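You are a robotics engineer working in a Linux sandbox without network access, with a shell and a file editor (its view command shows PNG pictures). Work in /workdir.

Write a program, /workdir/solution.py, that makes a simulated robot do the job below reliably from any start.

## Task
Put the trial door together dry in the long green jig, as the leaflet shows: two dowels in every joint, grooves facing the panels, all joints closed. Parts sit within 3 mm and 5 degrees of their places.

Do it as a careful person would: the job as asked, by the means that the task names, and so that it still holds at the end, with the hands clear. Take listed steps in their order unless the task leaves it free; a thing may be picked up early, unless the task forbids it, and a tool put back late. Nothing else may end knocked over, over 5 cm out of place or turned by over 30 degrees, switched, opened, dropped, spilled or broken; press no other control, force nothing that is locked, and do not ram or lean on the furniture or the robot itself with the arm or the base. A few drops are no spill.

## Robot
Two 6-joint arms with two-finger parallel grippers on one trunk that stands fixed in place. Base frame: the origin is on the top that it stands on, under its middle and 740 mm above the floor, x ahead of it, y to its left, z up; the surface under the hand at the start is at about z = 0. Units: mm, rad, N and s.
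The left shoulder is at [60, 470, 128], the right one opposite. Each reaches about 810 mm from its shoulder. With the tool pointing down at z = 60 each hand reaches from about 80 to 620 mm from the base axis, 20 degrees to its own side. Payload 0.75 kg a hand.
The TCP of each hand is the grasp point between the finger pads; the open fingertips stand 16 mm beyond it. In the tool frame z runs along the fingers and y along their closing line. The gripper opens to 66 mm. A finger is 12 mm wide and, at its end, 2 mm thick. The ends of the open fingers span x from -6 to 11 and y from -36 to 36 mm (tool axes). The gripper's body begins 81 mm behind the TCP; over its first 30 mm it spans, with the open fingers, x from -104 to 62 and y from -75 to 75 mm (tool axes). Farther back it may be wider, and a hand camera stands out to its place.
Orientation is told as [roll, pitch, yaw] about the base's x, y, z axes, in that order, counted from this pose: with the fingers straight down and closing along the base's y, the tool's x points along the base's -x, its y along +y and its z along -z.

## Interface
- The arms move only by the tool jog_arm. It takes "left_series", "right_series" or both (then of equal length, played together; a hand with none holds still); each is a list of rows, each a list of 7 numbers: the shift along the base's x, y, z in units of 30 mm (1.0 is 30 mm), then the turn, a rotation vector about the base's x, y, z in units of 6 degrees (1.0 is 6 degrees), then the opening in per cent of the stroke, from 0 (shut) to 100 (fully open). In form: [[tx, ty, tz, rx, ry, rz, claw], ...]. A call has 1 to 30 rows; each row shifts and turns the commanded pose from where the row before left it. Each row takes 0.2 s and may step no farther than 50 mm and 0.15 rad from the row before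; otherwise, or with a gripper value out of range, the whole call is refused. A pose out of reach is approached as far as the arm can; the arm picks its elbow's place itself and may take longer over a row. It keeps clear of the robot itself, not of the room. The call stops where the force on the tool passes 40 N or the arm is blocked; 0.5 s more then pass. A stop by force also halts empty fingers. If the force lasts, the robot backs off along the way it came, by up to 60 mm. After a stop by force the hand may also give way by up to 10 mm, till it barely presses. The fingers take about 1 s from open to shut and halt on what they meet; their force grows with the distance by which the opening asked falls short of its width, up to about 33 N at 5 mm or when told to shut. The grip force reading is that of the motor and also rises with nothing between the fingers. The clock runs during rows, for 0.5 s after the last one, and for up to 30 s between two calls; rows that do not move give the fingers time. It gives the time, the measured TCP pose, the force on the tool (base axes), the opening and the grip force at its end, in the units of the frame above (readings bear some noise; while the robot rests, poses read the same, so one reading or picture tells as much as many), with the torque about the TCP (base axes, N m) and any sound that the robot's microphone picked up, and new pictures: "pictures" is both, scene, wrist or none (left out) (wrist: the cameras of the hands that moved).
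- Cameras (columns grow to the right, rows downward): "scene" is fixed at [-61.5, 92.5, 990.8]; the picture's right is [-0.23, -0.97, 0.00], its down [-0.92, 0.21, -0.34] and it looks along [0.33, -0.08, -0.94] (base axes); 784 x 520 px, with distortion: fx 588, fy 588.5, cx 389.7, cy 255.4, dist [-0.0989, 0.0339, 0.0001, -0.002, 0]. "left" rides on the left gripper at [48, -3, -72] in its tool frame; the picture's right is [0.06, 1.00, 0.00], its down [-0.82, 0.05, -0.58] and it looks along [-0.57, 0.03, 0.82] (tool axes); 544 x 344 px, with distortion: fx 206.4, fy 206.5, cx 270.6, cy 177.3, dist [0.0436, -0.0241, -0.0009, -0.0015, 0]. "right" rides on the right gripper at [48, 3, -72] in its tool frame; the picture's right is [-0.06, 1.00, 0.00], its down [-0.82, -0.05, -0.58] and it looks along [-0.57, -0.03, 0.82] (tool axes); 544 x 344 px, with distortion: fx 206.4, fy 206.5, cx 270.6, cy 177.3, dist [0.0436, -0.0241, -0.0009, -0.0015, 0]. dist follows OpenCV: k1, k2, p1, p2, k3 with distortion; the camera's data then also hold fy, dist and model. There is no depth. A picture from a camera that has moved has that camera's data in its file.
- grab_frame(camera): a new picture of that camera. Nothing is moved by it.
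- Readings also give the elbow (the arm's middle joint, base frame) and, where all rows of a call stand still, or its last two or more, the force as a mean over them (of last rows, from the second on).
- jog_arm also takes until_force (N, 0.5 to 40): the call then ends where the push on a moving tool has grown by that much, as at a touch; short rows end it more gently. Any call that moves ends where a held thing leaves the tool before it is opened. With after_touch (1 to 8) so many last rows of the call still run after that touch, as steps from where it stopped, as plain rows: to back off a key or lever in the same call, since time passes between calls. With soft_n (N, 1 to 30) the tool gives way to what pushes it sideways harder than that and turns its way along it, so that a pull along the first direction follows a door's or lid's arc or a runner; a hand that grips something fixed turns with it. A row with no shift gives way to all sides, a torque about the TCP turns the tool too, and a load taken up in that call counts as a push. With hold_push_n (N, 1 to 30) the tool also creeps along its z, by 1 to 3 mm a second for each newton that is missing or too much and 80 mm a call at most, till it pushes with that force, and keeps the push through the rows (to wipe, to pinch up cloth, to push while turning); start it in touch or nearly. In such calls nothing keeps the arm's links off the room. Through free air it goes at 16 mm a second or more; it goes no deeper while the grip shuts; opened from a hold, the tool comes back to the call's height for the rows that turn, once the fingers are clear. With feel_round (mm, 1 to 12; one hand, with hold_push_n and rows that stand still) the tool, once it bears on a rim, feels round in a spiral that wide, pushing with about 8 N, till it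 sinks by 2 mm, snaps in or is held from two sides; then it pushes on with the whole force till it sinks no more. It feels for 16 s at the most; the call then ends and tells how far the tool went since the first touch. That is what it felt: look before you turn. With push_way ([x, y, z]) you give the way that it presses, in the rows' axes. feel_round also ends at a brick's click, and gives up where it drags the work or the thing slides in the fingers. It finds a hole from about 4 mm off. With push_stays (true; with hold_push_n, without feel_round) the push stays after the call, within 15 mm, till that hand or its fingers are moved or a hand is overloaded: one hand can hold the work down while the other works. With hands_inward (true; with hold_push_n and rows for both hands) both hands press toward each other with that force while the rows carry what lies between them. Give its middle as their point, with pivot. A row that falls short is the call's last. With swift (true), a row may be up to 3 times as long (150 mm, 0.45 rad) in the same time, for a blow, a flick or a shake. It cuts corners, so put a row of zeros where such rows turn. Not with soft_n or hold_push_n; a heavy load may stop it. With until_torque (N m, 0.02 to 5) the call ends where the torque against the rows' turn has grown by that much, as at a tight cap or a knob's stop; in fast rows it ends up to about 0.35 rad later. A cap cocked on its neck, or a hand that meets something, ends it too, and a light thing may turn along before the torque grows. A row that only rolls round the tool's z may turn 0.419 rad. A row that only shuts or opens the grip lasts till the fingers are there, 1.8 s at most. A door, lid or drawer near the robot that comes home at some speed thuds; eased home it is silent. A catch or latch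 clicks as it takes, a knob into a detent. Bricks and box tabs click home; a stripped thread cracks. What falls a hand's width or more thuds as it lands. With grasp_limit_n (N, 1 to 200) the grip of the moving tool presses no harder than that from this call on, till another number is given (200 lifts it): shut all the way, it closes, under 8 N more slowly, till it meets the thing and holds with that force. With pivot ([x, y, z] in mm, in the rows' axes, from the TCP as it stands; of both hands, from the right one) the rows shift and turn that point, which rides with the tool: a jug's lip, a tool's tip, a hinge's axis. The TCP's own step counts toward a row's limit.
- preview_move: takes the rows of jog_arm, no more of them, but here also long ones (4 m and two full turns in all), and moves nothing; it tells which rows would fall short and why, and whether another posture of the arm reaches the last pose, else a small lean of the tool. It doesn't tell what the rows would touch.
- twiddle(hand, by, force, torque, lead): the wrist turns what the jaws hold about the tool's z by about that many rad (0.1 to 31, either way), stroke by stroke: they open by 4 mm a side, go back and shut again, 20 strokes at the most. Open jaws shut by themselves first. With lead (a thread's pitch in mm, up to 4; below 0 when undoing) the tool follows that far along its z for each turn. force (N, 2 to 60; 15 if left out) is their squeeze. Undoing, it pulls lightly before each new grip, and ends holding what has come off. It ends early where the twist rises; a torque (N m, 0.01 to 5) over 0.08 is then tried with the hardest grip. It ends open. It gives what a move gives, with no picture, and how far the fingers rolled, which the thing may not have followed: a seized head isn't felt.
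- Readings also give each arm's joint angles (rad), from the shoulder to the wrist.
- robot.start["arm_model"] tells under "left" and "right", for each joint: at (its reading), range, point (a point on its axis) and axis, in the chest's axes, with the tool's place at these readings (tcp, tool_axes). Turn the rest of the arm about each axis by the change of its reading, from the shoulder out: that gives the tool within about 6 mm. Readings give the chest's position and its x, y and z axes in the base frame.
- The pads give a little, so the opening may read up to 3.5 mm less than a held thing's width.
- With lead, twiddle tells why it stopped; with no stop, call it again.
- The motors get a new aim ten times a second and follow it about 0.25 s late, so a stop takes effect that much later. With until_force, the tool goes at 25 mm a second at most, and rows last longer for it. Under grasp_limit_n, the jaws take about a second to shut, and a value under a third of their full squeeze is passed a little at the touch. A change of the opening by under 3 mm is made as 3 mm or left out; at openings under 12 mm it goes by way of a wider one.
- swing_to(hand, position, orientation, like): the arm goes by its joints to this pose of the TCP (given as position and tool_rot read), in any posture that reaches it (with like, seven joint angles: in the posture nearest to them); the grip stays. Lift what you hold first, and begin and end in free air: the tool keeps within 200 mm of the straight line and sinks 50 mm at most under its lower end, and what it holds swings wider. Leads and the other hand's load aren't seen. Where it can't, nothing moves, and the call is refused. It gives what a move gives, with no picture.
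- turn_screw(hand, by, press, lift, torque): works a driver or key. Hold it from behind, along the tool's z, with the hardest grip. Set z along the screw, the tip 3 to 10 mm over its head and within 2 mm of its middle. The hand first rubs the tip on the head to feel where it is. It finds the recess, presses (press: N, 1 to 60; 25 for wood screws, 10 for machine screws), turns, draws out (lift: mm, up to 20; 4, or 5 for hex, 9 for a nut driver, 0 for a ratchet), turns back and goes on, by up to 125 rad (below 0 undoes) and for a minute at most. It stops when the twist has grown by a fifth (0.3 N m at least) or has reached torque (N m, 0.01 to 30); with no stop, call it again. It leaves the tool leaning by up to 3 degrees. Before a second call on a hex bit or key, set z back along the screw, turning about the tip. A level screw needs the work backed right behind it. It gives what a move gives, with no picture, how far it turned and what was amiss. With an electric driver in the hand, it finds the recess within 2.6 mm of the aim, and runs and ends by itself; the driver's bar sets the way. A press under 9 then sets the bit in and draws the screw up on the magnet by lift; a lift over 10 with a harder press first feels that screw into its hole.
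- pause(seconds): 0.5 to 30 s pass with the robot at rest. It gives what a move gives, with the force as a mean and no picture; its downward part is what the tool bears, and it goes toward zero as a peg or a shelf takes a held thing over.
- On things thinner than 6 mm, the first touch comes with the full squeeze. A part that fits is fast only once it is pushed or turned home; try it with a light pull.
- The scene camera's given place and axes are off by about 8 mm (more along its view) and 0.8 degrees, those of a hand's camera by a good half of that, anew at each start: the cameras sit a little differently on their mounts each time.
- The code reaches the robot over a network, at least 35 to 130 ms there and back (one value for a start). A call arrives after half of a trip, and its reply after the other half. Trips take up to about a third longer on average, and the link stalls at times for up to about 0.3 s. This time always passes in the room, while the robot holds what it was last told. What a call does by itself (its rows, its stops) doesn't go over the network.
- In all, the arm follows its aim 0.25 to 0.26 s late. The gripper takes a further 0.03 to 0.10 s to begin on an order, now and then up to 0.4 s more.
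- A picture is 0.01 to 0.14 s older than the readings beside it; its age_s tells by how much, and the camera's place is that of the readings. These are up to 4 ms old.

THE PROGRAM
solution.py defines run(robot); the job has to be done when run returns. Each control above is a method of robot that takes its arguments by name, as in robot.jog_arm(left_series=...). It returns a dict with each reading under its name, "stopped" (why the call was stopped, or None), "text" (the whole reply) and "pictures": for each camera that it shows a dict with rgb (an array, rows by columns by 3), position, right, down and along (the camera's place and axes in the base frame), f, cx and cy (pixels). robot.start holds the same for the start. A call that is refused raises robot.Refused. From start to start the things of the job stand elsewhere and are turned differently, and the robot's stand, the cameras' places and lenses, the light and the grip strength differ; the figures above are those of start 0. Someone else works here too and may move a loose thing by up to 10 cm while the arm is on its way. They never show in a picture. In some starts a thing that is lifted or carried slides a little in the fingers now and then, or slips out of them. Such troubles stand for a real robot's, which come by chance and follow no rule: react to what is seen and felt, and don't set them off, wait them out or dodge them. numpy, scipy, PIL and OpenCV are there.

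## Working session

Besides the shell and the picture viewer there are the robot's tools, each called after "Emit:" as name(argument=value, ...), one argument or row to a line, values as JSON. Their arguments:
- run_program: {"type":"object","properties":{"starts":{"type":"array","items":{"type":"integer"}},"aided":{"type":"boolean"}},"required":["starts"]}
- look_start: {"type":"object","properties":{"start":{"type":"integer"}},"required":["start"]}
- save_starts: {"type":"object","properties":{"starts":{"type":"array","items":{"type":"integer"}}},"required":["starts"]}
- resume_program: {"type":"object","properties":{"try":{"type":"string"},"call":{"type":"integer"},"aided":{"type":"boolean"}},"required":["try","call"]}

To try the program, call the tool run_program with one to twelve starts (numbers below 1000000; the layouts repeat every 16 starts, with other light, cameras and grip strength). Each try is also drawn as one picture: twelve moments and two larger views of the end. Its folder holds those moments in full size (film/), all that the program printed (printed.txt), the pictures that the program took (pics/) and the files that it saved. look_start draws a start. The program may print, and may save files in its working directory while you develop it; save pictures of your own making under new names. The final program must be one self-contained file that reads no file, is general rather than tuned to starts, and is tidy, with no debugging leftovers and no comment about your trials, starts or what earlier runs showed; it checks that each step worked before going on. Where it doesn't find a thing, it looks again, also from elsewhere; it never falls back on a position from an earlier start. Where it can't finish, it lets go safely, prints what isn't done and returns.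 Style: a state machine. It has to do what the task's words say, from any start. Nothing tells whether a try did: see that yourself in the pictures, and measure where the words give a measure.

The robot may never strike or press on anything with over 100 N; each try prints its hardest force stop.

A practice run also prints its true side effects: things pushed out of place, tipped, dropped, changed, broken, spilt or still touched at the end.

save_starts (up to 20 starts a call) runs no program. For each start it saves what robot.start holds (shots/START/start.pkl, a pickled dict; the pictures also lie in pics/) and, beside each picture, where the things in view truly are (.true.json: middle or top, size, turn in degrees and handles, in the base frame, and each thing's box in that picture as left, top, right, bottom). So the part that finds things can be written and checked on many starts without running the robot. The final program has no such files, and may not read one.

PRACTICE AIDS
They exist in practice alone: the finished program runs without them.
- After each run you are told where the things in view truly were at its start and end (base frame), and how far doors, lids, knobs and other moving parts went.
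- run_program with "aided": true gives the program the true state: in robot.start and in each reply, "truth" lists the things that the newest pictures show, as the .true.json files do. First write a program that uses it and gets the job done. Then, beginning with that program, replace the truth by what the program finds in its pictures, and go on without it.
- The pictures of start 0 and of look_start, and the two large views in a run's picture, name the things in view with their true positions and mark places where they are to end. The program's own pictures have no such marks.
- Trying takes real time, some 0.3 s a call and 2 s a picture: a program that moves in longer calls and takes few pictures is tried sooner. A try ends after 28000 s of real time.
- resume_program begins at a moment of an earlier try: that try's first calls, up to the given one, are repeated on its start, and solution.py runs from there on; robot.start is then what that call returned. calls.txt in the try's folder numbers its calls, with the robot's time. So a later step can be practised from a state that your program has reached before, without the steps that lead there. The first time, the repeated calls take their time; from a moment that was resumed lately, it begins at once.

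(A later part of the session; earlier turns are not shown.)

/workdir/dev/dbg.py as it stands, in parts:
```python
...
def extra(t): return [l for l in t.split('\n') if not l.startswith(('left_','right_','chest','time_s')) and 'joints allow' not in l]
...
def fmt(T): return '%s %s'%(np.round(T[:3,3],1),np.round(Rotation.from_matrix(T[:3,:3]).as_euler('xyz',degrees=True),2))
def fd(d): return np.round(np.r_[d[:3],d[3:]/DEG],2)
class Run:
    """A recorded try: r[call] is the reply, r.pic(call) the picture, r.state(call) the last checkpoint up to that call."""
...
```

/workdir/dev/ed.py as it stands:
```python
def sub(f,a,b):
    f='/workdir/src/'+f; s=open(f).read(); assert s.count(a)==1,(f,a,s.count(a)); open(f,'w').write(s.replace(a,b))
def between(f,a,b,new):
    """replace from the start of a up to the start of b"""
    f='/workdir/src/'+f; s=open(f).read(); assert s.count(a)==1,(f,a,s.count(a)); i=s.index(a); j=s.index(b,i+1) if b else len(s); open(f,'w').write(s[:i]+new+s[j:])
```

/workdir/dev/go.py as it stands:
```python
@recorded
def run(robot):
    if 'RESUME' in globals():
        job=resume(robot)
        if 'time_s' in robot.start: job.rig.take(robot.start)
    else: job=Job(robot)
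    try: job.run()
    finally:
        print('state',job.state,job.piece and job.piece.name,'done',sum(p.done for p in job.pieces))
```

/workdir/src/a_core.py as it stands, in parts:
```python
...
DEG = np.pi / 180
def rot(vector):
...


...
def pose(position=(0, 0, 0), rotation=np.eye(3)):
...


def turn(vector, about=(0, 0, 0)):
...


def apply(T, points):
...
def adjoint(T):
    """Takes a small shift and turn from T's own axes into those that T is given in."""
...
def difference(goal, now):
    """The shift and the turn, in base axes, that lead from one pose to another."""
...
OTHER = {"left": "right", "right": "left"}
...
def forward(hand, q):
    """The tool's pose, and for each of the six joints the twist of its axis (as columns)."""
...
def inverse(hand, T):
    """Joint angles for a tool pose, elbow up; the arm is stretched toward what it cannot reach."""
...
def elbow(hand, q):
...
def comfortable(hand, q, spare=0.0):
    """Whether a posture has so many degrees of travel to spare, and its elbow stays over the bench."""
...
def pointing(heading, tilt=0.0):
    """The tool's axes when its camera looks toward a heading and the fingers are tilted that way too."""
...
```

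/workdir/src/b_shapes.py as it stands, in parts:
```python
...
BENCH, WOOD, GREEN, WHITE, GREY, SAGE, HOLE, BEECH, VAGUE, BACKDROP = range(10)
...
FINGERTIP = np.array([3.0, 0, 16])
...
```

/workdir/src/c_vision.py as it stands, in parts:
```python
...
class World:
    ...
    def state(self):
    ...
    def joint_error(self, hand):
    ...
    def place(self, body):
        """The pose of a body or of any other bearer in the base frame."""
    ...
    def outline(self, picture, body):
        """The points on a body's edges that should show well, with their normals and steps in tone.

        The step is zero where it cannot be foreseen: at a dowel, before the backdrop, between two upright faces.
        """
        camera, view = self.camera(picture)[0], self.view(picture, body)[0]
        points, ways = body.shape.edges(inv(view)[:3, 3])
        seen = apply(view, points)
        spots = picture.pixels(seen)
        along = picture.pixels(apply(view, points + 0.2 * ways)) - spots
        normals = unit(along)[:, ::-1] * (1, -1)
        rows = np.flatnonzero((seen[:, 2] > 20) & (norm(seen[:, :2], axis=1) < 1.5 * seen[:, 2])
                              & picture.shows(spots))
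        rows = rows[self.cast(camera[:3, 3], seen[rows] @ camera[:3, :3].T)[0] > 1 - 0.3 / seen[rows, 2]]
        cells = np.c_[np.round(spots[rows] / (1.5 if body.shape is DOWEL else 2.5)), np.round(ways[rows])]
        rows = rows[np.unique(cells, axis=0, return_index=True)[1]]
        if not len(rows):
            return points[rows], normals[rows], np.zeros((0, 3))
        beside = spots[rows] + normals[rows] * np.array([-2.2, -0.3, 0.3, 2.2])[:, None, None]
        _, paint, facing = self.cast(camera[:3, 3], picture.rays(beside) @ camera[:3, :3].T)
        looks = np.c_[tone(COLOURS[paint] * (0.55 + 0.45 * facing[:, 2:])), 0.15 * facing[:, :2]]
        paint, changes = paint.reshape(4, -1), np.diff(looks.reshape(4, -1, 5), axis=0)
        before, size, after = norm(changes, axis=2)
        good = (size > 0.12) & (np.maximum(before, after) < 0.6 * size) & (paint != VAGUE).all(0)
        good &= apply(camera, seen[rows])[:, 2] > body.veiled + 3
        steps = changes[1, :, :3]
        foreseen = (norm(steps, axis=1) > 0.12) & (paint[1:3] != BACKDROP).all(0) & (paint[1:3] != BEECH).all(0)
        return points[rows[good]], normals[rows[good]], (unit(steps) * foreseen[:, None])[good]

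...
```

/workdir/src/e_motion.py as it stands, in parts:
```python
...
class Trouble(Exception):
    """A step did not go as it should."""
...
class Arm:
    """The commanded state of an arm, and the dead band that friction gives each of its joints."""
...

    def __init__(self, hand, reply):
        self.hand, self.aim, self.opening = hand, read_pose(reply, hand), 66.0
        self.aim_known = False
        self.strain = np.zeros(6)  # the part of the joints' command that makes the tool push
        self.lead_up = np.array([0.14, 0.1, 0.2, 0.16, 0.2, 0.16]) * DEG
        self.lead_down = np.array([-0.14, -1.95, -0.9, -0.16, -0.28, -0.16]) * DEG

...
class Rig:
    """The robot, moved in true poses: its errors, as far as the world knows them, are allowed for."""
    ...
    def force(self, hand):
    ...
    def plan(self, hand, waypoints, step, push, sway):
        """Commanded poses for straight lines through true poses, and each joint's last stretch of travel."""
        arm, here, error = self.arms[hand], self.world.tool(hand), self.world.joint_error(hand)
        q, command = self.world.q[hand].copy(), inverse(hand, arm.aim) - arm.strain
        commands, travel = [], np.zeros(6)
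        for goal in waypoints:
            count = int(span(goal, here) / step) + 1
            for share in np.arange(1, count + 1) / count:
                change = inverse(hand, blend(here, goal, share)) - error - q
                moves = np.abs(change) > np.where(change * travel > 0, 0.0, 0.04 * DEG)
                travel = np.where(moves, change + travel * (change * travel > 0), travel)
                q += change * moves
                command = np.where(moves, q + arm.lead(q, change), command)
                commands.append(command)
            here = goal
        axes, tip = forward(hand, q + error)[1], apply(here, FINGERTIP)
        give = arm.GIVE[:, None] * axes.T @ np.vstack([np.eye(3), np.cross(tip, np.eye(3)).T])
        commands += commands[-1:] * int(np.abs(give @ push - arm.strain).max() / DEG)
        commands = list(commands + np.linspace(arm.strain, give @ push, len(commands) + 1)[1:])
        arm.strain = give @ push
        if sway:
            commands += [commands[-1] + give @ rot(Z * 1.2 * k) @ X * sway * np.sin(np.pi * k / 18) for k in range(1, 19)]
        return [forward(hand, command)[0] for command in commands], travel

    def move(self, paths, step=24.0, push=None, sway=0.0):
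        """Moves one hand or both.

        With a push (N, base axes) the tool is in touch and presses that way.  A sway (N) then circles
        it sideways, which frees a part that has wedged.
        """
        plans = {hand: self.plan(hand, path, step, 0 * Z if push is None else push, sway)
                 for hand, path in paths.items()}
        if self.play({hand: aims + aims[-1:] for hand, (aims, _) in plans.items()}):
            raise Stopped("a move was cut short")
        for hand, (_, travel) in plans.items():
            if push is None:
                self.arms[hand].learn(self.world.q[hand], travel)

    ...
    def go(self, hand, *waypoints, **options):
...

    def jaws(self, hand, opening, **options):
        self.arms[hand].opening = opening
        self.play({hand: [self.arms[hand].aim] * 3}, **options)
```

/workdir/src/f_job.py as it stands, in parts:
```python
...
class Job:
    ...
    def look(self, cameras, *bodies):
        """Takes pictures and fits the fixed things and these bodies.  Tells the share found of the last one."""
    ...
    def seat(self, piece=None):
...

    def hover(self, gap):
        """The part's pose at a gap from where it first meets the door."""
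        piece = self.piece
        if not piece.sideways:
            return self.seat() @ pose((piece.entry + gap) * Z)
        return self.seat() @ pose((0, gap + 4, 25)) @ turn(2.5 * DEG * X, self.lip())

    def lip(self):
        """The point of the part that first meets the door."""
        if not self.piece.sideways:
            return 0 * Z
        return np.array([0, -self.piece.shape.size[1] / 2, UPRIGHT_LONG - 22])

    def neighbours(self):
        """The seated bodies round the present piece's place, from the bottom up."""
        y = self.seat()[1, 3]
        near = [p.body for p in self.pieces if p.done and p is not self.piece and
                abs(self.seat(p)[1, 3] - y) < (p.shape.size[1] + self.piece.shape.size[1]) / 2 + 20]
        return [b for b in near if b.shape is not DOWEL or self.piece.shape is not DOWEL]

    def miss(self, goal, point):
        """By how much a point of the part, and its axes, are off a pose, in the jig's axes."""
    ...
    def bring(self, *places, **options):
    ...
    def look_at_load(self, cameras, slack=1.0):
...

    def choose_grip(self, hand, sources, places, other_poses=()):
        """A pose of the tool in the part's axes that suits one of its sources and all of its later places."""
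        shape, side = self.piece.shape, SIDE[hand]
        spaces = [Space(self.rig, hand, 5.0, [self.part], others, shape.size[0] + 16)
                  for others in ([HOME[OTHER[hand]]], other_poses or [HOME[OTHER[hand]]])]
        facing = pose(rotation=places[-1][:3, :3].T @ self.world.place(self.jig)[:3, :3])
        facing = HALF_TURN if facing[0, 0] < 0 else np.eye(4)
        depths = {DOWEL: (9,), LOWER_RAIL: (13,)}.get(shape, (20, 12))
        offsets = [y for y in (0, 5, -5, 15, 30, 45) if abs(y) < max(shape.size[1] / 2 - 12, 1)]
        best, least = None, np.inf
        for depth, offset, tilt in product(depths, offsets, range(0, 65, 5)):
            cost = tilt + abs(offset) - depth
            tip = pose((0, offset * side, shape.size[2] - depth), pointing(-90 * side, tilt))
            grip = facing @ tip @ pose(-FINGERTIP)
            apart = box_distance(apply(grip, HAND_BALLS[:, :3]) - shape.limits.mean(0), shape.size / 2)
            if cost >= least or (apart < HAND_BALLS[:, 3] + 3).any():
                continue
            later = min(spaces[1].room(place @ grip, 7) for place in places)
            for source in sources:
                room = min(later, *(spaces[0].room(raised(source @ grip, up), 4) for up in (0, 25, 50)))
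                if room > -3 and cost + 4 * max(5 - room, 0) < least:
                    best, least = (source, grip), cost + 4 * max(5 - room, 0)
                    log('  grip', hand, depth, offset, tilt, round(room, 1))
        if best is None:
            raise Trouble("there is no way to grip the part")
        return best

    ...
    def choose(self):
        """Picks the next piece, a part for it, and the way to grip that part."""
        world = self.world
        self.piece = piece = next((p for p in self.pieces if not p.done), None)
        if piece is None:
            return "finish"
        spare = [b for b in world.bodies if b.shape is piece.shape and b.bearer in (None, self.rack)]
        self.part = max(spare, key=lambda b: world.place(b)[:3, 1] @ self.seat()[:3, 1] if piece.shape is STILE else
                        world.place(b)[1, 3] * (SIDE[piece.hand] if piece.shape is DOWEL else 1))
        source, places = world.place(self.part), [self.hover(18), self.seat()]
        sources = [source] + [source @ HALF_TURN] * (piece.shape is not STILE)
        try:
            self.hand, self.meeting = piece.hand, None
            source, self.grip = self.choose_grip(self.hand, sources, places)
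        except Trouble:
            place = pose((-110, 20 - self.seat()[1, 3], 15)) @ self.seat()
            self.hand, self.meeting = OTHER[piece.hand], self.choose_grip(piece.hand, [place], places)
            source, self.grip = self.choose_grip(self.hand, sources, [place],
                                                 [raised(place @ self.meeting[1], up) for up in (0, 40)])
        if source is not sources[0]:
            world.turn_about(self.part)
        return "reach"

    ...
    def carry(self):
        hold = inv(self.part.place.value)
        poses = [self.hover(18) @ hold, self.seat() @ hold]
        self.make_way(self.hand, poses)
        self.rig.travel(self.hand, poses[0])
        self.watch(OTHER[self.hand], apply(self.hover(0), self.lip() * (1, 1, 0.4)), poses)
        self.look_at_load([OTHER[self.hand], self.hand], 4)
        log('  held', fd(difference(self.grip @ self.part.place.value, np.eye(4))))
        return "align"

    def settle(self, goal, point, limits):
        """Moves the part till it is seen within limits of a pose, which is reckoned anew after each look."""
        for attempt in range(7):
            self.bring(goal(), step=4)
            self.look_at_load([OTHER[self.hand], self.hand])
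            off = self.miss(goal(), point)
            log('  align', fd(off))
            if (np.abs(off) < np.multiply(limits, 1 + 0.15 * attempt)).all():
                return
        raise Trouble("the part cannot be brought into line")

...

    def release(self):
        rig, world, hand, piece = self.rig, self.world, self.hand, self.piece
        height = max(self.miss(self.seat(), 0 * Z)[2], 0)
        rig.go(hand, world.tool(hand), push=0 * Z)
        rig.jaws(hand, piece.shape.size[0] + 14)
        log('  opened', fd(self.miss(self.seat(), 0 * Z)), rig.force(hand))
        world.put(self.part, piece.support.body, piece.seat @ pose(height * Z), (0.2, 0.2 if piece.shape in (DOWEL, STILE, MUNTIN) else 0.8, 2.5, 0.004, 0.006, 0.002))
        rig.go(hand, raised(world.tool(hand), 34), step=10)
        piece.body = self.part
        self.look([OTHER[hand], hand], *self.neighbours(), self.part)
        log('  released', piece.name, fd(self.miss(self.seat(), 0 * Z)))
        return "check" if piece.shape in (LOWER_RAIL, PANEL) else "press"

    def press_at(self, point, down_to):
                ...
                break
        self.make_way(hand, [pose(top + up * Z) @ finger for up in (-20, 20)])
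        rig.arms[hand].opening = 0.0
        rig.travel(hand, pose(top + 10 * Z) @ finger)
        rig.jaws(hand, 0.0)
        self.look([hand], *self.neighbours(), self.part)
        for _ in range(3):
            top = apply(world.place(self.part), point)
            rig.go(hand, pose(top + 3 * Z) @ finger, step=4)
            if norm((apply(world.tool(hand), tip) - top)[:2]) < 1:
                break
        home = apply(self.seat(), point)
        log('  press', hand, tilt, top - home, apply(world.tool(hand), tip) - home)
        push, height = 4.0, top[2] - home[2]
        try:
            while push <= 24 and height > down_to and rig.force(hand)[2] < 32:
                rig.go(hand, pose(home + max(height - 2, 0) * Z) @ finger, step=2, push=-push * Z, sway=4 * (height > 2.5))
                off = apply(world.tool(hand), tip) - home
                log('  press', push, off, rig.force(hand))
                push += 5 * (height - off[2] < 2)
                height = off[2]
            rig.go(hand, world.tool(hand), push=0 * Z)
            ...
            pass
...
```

View /workdir/pics/a.png

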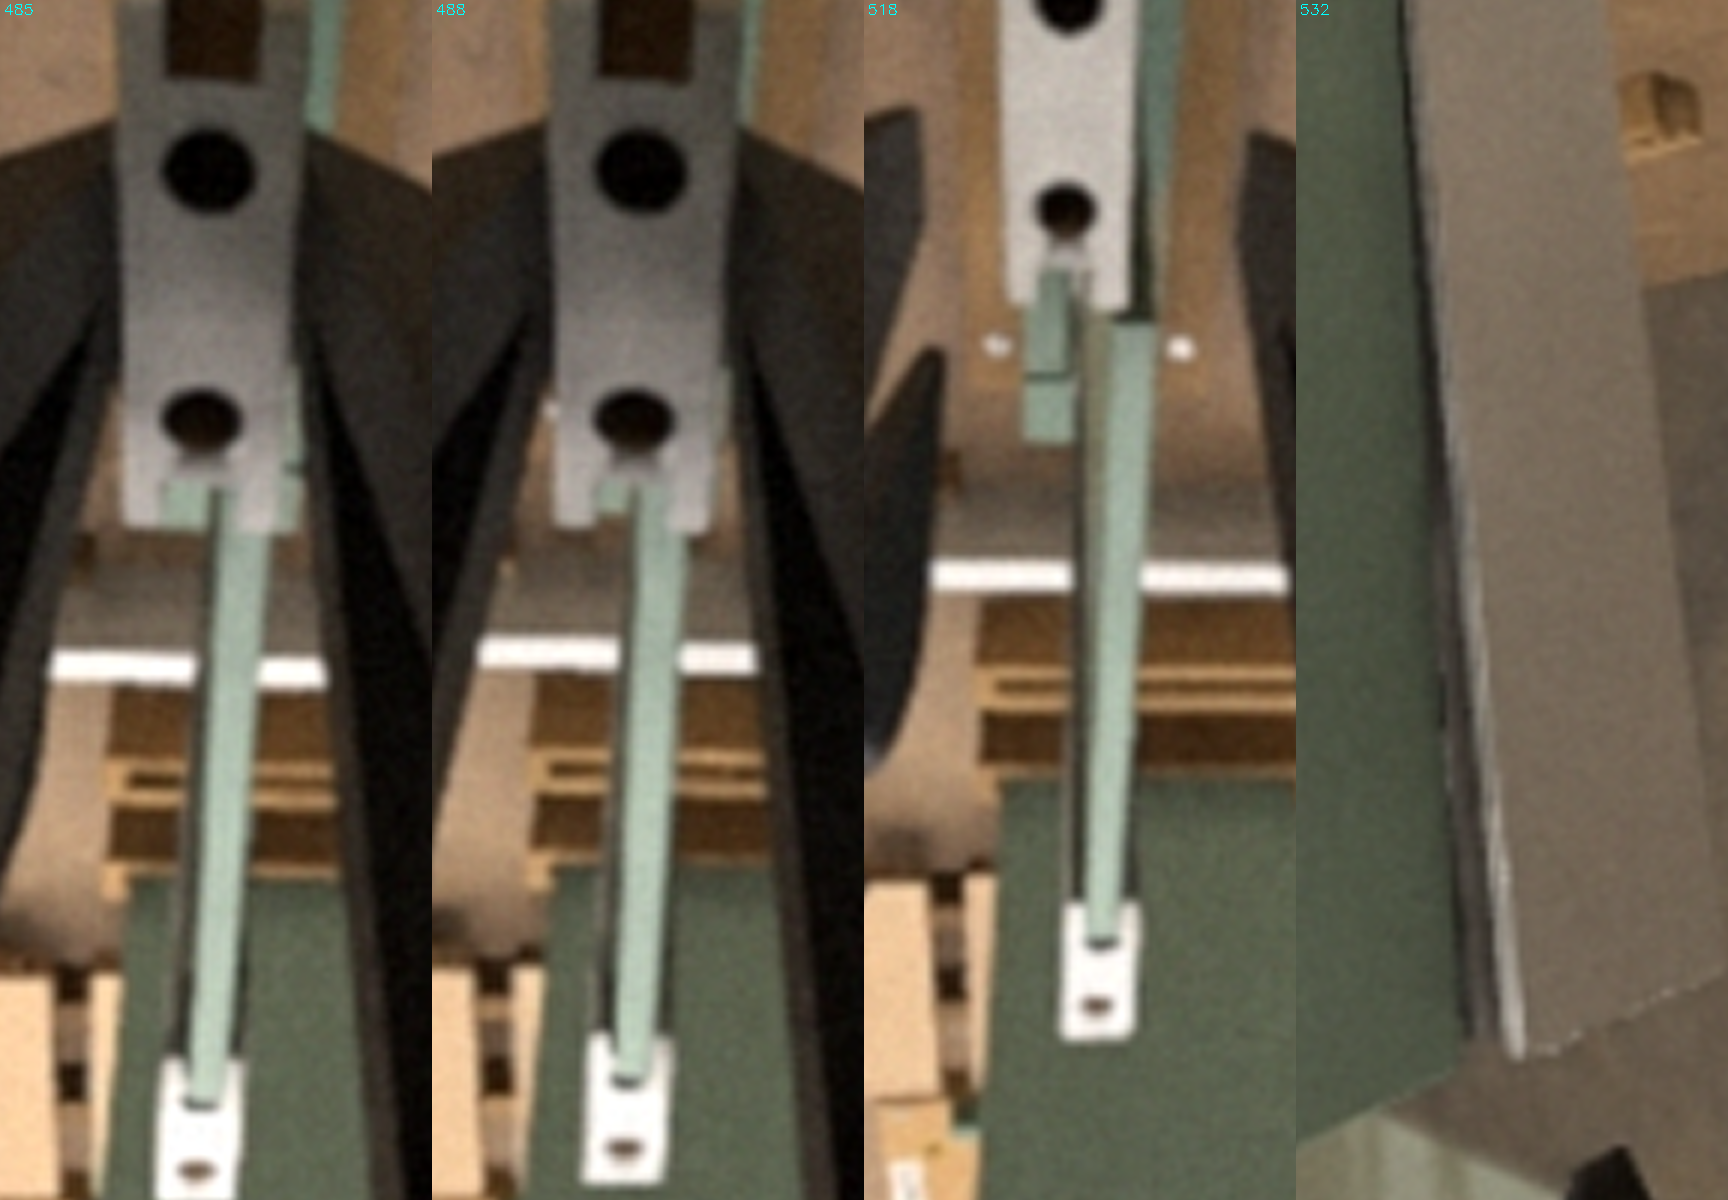

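```bash
cd /workdir
python3 - <<'E'
exec(open('dev/ed.py').read())
sub('e_motion.py','''        if sway:
            commands += [commands[-1] + give @ rot(Z * 1.2 * k) @ X * sway * np.sin(np.pi * k / 18) for k in range(1, 19)]
''','''        if any(sway):
            commands += commands[-1:] * (16 - len(commands))
            k = np.arange(1, len(commands) + 1)[:, None]
            swell = np.minimum(np.minimum(k, k[::-1] - 1) / 6, 1)
            commands += swell * np.c_[np.cos(1.2 * k), np.sin(1.2 * k)] * sway @ give.T[:2]
''')
sub('e_motion.py','commands += swell *','commands = commands + swell *')
sub('e_motion.py','push=None, sway=0.0','push=None, sway=(0, 0)')
sub('e_motion.py','''A sway (N) then circles
        it sideways, which frees a part that has wedged.''','''A sway (N, along x
        and y) rocks it on the way, which frees a wedged part and lets an edge find its groove.''')
sub('e_motion.py','''    def jaws(self''','''    def nudge(self, hand, goal, point, limits, **options):
        """A fine move by only those joints that are worth their scatter, judged at a point that rides with the tool."""
        q = self.world.q[hand] + self.world.joint_error(hand)
        tool, axes = forward(hand, q)
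        wanted = difference(goal @ pose(point), tool @ pose(point)) / limits
        effects = adjoint(pose(-apply(tool, point))) @ axes / np.reshape(limits, (6, 1))
        choices = []
        for used in product((0, 1), repeat=6):
            change = np.linalg.lstsq(effects * used, wanted, rcond=None)[0]
            choices.append((norm(effects @ change - wanted)**2 + norm(effects * used * Arm.SCATTER)**2, change))
        self.go(hand, forward(hand, q + min(choices, key=lambda choice: choice[0])[1])[0], step=4, **options)

    def jaws(self''')
sub('e_motion.py','''
    def __init__(self, hand, reply):''','''    SCATTER = DEG * np.array([0.08, 0.15, 0.2, 0.08, 0.1, 0.12])  # of where each joint stops

    def __init__(self, hand, reply):''')
sub('c_vision.py','''        foreseen = (norm(steps, axis=1) > 0.12) & (paint[1:3] != BACKDROP).all(0) & (paint[1:3] != BEECH).all(0)
''','''        foreseen = (norm(steps, axis=1) > 0.12) & ~np.isin(paint[1:3], (BACKDROP, BEECH)).any(0)
        foreseen &= (paint[1:3] != SAGE).all(0) | (paint[1:3] == BENCH).any(0)
''')
between('f_job.py','    def hover(self, gap):','    def neighbours(self):','''    def hover(self, gap):
        """The part's pose at a gap from where it first meets the door."""
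        piece = self.piece
        if not piece.sideways:
            return self.seat() @ pose((piece.entry + gap) * Z)
        return self.seat() @ pose((0, gap + 4, 29)) @ turn(-3.5 * DEG * X, self.lip())

    def lip(self):
        """The point of the part that first meets the door."""
        return -self.piece.sideways * self.piece.shape.size[1] / 2 * Y

''')
sub('f_job.py','apply(self.hover(0), self.lip() * (1, 1, 0.4))','apply(self.hover(0), self.lip())')
between('f_job.py','    def settle(self, goal','    def release(self):','''    def nudge(self, goal, point, limits, **options):
        held = self.part.place.value
        self.rig.nudge(self.hand, goal @ inv(held), apply(held, point), limits, **options)

    def settle(self, goal, point, limits):
        """Moves the part till it is seen within limits of a pose, which is reckoned anew after each look."""
        for attempt in range(6):
            for _ in range(5):
                if (np.abs(self.miss(goal(), point)) < limits).all():
                    break
                self.nudge(goal(), point, limits)
                log('   nudge', fd(self.miss(goal(), point)))
            self.look_at_load([OTHER[self.hand], self.hand])
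            off = self.miss(goal(), point)
            log('  align', fd(off))
            if (np.abs(off) < np.multiply(limits, 1.2 + 0.15 * attempt)).all():
                return
        raise Trouble("the part cannot be brought into line")

    def limits(self):
        _, long, high = self.piece.shape.size
        return np.array([0.45, 0.5, 2.0, min(3 / long, 2.5 / high, 0.02), min(2.5 / high, 0.02), min(1.6 / long, 0.04)])

    def align(self):
        self.settle(lambda: self.hover(5), self.lip(), self.limits() * ((2, 3, 1, 1, 1, 1) if self.piece.sideways else 1))
        return "slide" if self.piece.sideways else "lower"

    def slide(self):
        """Slides the part's lower end onto its neighbour; as the hand goes on, the upper end follows."""
        lifted, top = pose(27 * Z), self.lip() + 150 * Z
        self.bring(self.hover(0), self.hover(-9), step=0.7, sway=(3, 0))
        log('  slid', fd(self.miss(self.seat() @ lifted, self.lip())), self.rig.force(self.hand))
        self.look_at_load([OTHER[self.hand], self.hand], 8)
        log('  slid', fd(self.miss(self.seat() @ lifted, self.lip())))
        tilt = self.miss(self.seat(), top)[3]
        self.bring(self.seat() @ lifted @ pose(-Y) @ turn(0.6 * tilt * X, top), step=0.7, sway=(2, 0))
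        self.look_at_load([OTHER[self.hand], self.hand], 8)
        log('  swung', fd(self.miss(self.seat() @ lifted, self.lip())), fd(self.miss(self.seat() @ lifted, top)), self.rig.force(self.hand))
        self.settle(lambda: self.seat() @ pose((self.piece.entry + 5) * Z), 0 * Z, self.limits() * (1.6, 1.3, 1, 1, 1, 1))
        return "lower"

    def lower(self):
        """Lowers the part onto its seat, pushing as hard as the grip allows."""
        push, height = 0.0, self.miss(self.seat(), 0 * Z)[2]
        while push <= 8 and height > 0.5:
            self.nudge(self.seat() @ pose(max(height - 4, -1) * Z), 0 * Z, self.limits() * (1, 1, 0.5, 1, 1, 1),
                       push=-push * Z, sway=(3, 3) if push else (0, 0))
            before, height = height, self.miss(self.seat(), 0 * Z)[2]
            log('  lower', push, fd(self.miss(self.seat(), 0 * Z)), self.rig.force(self.hand))
            push += 4 * (before - height < 2 or push >= 8)
        self.look_at_load([OTHER[self.hand], self.hand], 5)
        log('  lowered', fd(self.miss(self.seat(), 0 * Z)))
        return "release"

''')
sub('f_job.py','''            rig.go(hand, pose(top + 3 * Z) @ finger, step=4)
            if norm((apply(world.tool(hand), tip) - top)[:2]) < 1:''','''            rig.nudge(hand, pose(top + 3 * Z) @ finger, tip, (0.5, 0.5, 1.5, 0.03, 0.03, 0.05))
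            if norm((apply(world.tool(hand), tip) - top)[:2]) < 0.8:''')
sub('f_job.py','''sway=4 * (height > 2.5))''','''sway=(4, 4) if height > 2.5 else (0, 0))''')
sub('f_job.py','''def choose_grip(self, hand, sources, places, other_poses=()):''','''def choose_grip(self, hand, sources, places, other_poses=(), like=(0, 0)):''')
sub('f_job.py','''cost = tilt + abs(offset) - depth''','''cost = abs(tilt - like[0]) + abs(offset - like[1]) - depth''')
sub('f_job.py','''(0, 5, -5, 15, 30, 45)''','''(0, 5, -5, 15, 22, 30, 45)''')
sub('f_job.py','''self.choose_grip(piece.hand, [place], places)''','''self.choose_grip(piece.hand, [place], places, like=(55, 22))''')
E
python3 dev/mk.py dev/go.py 017_start7 418; cat > /tmp/t.py <<'E'
exec(open('/workdir/dev/dbg.py').read())
def log(*a): print(*a)
r=Run('017_start7'); j=r.state(533); w=j.world
for dy in (0,-50,-100):
    j=r.state(533); w=j.world
    for b in w.bodies:
        if b.bearer is None: b.place.value=pose(dy*Y)@b.place.value
    try: j.choose(); print(fmt(w.place(j.part)@j.grip))
    except Trouble as e: print(e)
E
python3 /tmp/t.py
```

```text
  grip left 20 0 5 45.0
  grip left 20 0 10 47.4
  grip left 20 0 15 49.4
  grip left 20 0 20 50.8
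  grip left 20 0 25 51.1
  grip left 20 0 30 51.4
  grip left 20 0 35 51.6
  grip left 20 0 40 51.9
  grip left 20 0 45 52.2
  grip left 20 0 50 52.5
  grip left 20 0 55 52.7
  grip left 20 5 55 55.4
  grip left 20 15 50 62.2
  grip left 20 15 55 56.0
  grip left 20 22 50 62.8
  grip left 20 22 55 57.2
  grip right 20 0 25 1.4
  grip right 20 0 30 8.8
[ 335.4 -270.1  194.5] [176.18  29.83 176.36]
  grip left 20 0 5 45.0
  grip left 20 0 10 47.4
  grip left 20 0 15 49.4
  grip left 20 0 20 50.8
  grip left 20 0 25 51.1
  grip left 20 0 30 51.4
  grip left 20 0 35 51.6
  grip left 20 0 40 51.9
  grip left 20 0 45 52.2
  grip left 20 0 50 52.5
  grip left 20 0 55 52.7
  grip left 20 5 55 57.7
  grip left 20 15 50 63.0
  grip left 20 15 55 63.0
  grip left 20 22 50 63.0
  grip left 20 22 55 63.0
  grip right 20 0 25 1.4
  grip right 20 5 25 6.3
[ 349.9 -320.5  194.9] [-176.34   25.07   -0.18]
  grip left 20 0 5 45.0
  grip left 20 0 10 47.4
  grip left 20 0 15 49.4
  grip left 20 0 20 50.8
  grip left 20 0 25 51.1
  grip left 20 0 30 51.4
  grip left 20 0 35 51.6
  grip left 20 0 40 51.9
  grip left 20 0 45 52.2
  grip left 20 0 50 52.5
  grip left 20 0 55 52.7
  grip left 20 5 55 57.7
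  grip left 20 15 50 63.0
  grip left 20 15 55 63.0
  grip left 20 22 50 63.0
  grip left 20 22 55 63.0
there is no way to grip the part
```

```bash
cd /workdir && cat > /tmp/t.py <<'E'
exec(open('/workdir/dev/dbg.py').read())
for y in (-382,-325,-275):
  for head in (0,180):
    for tilt in (0,10,20,30):
        T=pose((350,y,175),pointing(head,tilt))@pose(-FINGERTIP); q=inverse('right',T); print(y,head,tilt,np.round(q/DEG),np.round(elbow('right',q)),comfortable('right',q,4))
E
python3 /tmp/t.py
```

```text
-382 0 0 [ 17. -10. 108.   0.  82.  17.] [  69. -467.  434.] True
-382 0 10 [ 19. -16. 115.  -3.  72.  20.] [  35. -479.  433.] True
-382 0 20 [ 22. -23. 122.  -8.  62.  25.] [   4. -492.  428.] True
-382 0 30 [ 25. -28. 129. -16.  53.  32.] [ -21. -509.  420.] False
-382 180 0 [  17.  -11.  109.    0.   82. -163.] [  63. -469.  434.] False
-382 180 10 [  15.   -4.  102.    3.   91. -165.] [  98. -460.  431.] False
-382 180 20 [  14.    3.   96.    5.  101. -166.] [ 133. -452.  425.] False
-382 180 30 [  13.   10.   90.    7.  110. -167.] [ 167. -446.  414.] False
-325 0 0 [ 26.  -6. 104.   0.  82.  26.] [  87. -457.  432.] True
-325 0 10 [ 30. -12. 111.  -5.  73.  31.] [  58. -471.  434.] True
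-325 0 20 [ 34. -17. 118. -12.  63.  37.] [  33. -488.  432.] True
-325 0 30 [ 38. -22. 125. -22.  55.  47.] [  14. -506.  428.] False
-325 180 0 [  27.   -7.  105.    0.   82. -153.] [  82. -459.  433.] True
-325 180 10 [  24.   -0.   98.    4.   91. -156.] [ 113. -446.  428.] True
-325 180 20 [  22.    6.   92.    7.  101. -158.] [ 145. -436.  420.] True
-325 180 30 [  20.   13.   86.   11.  110. -159.] [ 177. -427.  408.] True
-275 0 0 [34. -1. 98.  0. 83. 34.] [ 105. -440.  429.] True
-275 0 10 [ 37.  -7. 105.  -6.  73.  39.] [  80. -455.  433.] True
-275 0 20 [ 42. -12. 112. -15.  65.  46.] [  59. -471.  434.] True
-275 0 30 [ 47. -16. 119. -25.  58.  57.] [  44. -487.  433.] True
-275 180 0 [  34.   -2.   99.    0.   82. -146.] [ 101. -442.  430.] True
-275 180 10 [  31.    4.   93.    5.   92. -149.] [ 129. -428.  423.] True
-275 180 20 [  28.   10.   86.   10.  101. -151.] [ 159. -417.  413.] True
-275 180 30 [  26.   17.   80.   14.  110. -152.] [ 188. -407.  399.] True
```

Emit:
resume_program(
  try="017_start7",
  call=418,
)

```text
start 7: the program ran to its end; ended at 640 s after 16 calls; force stops 0; side effects: none; picture: runs/018_start7/film.png
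truly, at the start (base frame, mm): 
truly, at the end (base frame, mm): white door stile middle [320.0, 99.0, 33.0], turned -90.0 degrees; white door stile middle [366.0, -148.0, 27.0], turned 0.0 degrees; white end rail middle [265.0, 435.0, 96.0], turned -90.0 degrees; white middle rail middle [340.0, 435.0, 96.0], turned -90.0 degrees; white end rail middle [320.0, -53.0, 144.0], turned 91.0 degrees; green door panel middle [115.0, -178.0, 3.0], turned 1.0 degrees; green door panel middle [350.0, -275.0, 101.0], turned 0.0 degrees; fluted dowel middle [320.0, 89.0, 56.0], turned -62.0 degrees; fluted dowel middle [320.0, 109.0, 57.0], turned -75.0 degrees; fluted dowel middle [220.0, 58.0, 26.0], turned -90.0 degrees; fluted dowel middle [220.0, 30.0, 26.0], turned -90.0 degrees; fluted dowel middle [220.0, 2.0, 26.0], turned -90.0 degrees; bored rail middle [237.0, -434.0, 26.0], turned -90.0 degrees; bored rail middle [296.0, -431.0, 26.0], turned -90.0 degrees; bored rail middle [355.0, -434.0, 26.0], turned -90.0 degrees; bored rail middle [414.0, -429.0, 26.0], turned -89.0 degrees
state align right panel done 8
^^^^^^^^^^^^^^^^^^^^^^^^^^^^^^^^^^^^^^^^^^^^^^^^^^
  File "solution.py", line 984, in go
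    self.move({hand: waypoints}, **options)
    ~~~~~~~~~^^^^^^^^^^^^^^^^^^^^^^^^^^^^^^
  File "solution.py", line 972, in move
    raise Stopped("a move was cut short")
<run_path>.Stopped: a move was cut short
```

```bash
cd /workdir && dev/lg 018 | grep -v "^ " | cut -c1-200; ls runs/018_start7 runs/018_start7/pics; python3 - <<'E'
exec(open('/workdir/dev/dbg.py').read())
r=Run('018_start7')
for n in range(419,435):
    d=r[n]; print(n,d['call'],d['time_s'],d['right_grip_width'],d['right_gripper_force'],d['right_position'],d['right_ft_force'],extra(d['text']))
r=Run('016_start0')
for n in range(32,36):
    d=r[n]; print(n,d['call'],d['time_s'],d['left_grip_width'],d['left_gripper_force'],d['left_position'],d['left_ft_force'],extra(d['text']))
E
```

```text
[418] CHECKPOINT reach right panel t=589
[420]   look right 0.84/270 0.99/92 0.73/145
[420] CHECKPOINT grasp right panel t=593
[421]   grasp off [0.28 0.59 0.63]
[422]   width 4.3 32.7
[423]   lifted [ 0.03 -0.28 36.21 -0.11 -0.05 -0.08] [-9.1 -6.2 -5.2]
[425]   look right 0.73/268 0.97/97 0.92/190 0.00/0 0.00/0 0.89/164 0.84/153
[425]   held [-1.18  6.07 -0.5   1.56  0.33  0.02]
[425] CHECKPOINT carry right panel t=600
[426]   watch left 180 45 82 34
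[429]   look left 0.96/296 0.72/79 0.69/134 0.84/44 0.00/0 0.64/335 0.92/128
[430]   look right 0.84/164 0.89/56 0.00/0 0.00/0 0.00/0 0.00/0 0.69/86
[430]   held [-0.86  2.58 -0.23  0.28  0.25  0.03]
[430] CHECKPOINT align right panel t=614
[434] STOP stopped in row 21 (right hand): the held thing left the tool; the commanded pose is now the measured one
[434] Traceback (most recent call last):
<run_path>.Stopped: a move was cut short

[434] real 61.041099071502686
runs/018_start7:
calls.txt
ck.pkl
film
film.png
log.txt
pics
printed.txt
rec.pkl
solution.py

runs/018_start7/pics:
466_left.json
466_left.png
468_right.json
468_right.png
473_right.json
473_right.png
478_left.json
478_left.png
479_right.json
479_right.png
419 jog_arm 593.2 21.1 0.0 [355.5, -208.4, 224.7] [-0.8, 0.2, 2.1] []
420 grab_frame 593.2 21.1 0.0 [355.5, -208.4, 224.7] [-0.8, 0.2, 2.1] ['taken']
421 jog_arm 595.6 21.1 0.1 [354.4, -208.0, 183.9] [8.7, 4.1, 2.0] []
422 jog_arm 597.2 4.3 32.7 [354.6, -207.8, 183.8] [8.0, 5.7, 2.6] []
423 jog_arm 599.4 4.3 33.6 [355.0, -207.4, 220.0] [-9.1, -6.2, -5.2] []
424 jog_arm 600.4 4.3 32.5 [355.2, -206.1, 238.7] [-7.4, -6.1, -5.8] []
425 grab_frame 600.4 4.3 32.5 [355.2, -206.1, 238.7] [-7.4, -6.1, -5.8] ['taken']
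426 jog_arm 606.1 4.3 33.2 [308.4, 63.4, 254.5] [-3.8, -6.0, -2.2] []
427 jog_arm 613.1 4.3 33.1 [308.5, 63.5, 254.8] [-1.6, -2.5, -0.9] []
428 jog_arm 614.1 4.3 33.3 [308.5, 63.5, 254.8] [-2.2, -2.3, -0.5] []
429 grab_frame 614.1 4.3 33.3 [308.5, 63.5, 254.8] [-2.2, -2.3, -0.5] ['taken']
430 grab_frame 614.1 4.3 33.3 [308.5, 63.5, 254.8] [-2.2, -2.3, -0.5] ['taken']
431 jog_arm 621.4 4.3 33.1 [269.0, -30.4, 193.5] [3.5, 9.2, 2.1] []
432 jog_arm 628.0 5.9 32.2 [225.6, -114.8, 169.6] [1.1, 5.3, 34.3] []
433 jog_arm 634.6 5.6 33.2 [191.9, -201.4, 100.3] [8.5, 11.6, 26.2] []
434 jog_arm 639.9 0.0 25.7 [152.7, -282.6, 31.7] [2.4, 1.2, 1.7] ['stopped in row 21 (right hand): the held thing left the tool; the commanded pose is now the measured one']
32 jog_arm 58.1 28.0 0.0 [375.4, 243.1, 49.6] [1.9, -0.7, 3.8] []
33 jog_arm 59.5 11.2 32.8 [375.3, 243.5, 48.5] [-2.2, 1.5, 1.1] []
34 jog_arm 61.7 11.2 33.9 [375.8, 244.3, 82.0] [-0.4, 0.9, -5.8] []
35 jog_arm 63.4 0.0 25.7 [375.9, 243.3, 103.3] [-1.1, -0.2, 0.4] ['stopped in row 2 (left hand): the held thing left the tool; the commanded pose is now the measured one']
```

View /workdir/runs/018_start7/film.png

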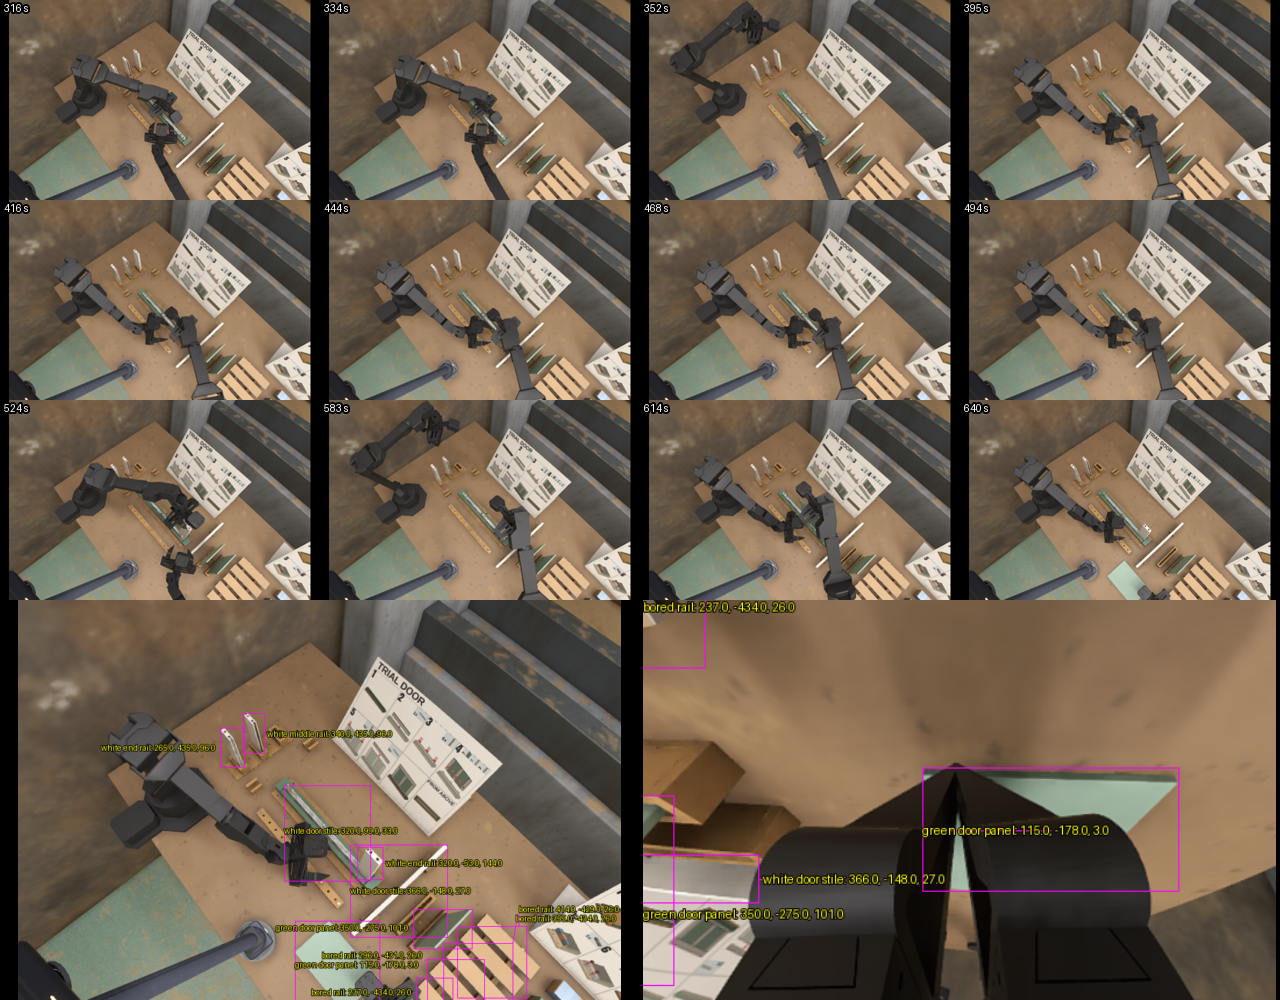

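```bash
cd /workdir
cat > /tmp/t.py <<'E'
exec(open('/workdir/dev/dbg.py').read())
def log(*a): print(*a)
r=Run('018_start7'); j=r.state(430); w=j.world
print(fd(j.miss(j.hover(5),j.lip())), j.limits())
Rig.go=lambda s,h,T,**k: print('go',fd(difference(T,w.tool(h))))
j.nudge(j.hover(5),j.lip(),j.limits()*(2,3,1,1,1,1))
E
python3 /tmp/t.py; grep -n -A14 "def nudge" src/e_motion.py
```

```text
[-5.02  9.69  0.25 -1.63 -0.24  0.38] [0.45 0.5  2.   0.01 0.01 0.01]
go [-168.6  -361.64 -242.64   -1.76   -5.5     0.3 ]
222:    def nudge(self, hand, goal, point, limits, **options):
223-        """A fine move by only those joints that are worth their scatter, judged at a point that rides with the tool."""
224-        q = self.world.q[hand] + self.world.joint_error(hand)
225-        tool, axes = forward(hand, q)
226-        wanted = difference(goal @ pose(point), tool @ pose(point)) / limits
227-        effects = adjoint(pose(-apply(tool, point))) @ axes / np.reshape(limits, (6, 1))
228-        choices = []
229-        for used in product((0, 1), repeat=6):
230-            change = np.linalg.lstsq(effects * used, wanted, rcond=None)[0]
231-            choices.append((norm(effects @ change - wanted)**2 + norm(effects * used * Arm.SCATTER)**2, change))
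232-        self.go(hand, forward(hand, q + min(choices, key=lambda choice: choice[0])[1])[0], step=4, **options)
233-
234-    def jaws(self, hand, opening, **options):
235-        self.arms[hand].opening = opening
236-        self.play({hand: [self.arms[hand].aim] * 3}, **options)
```

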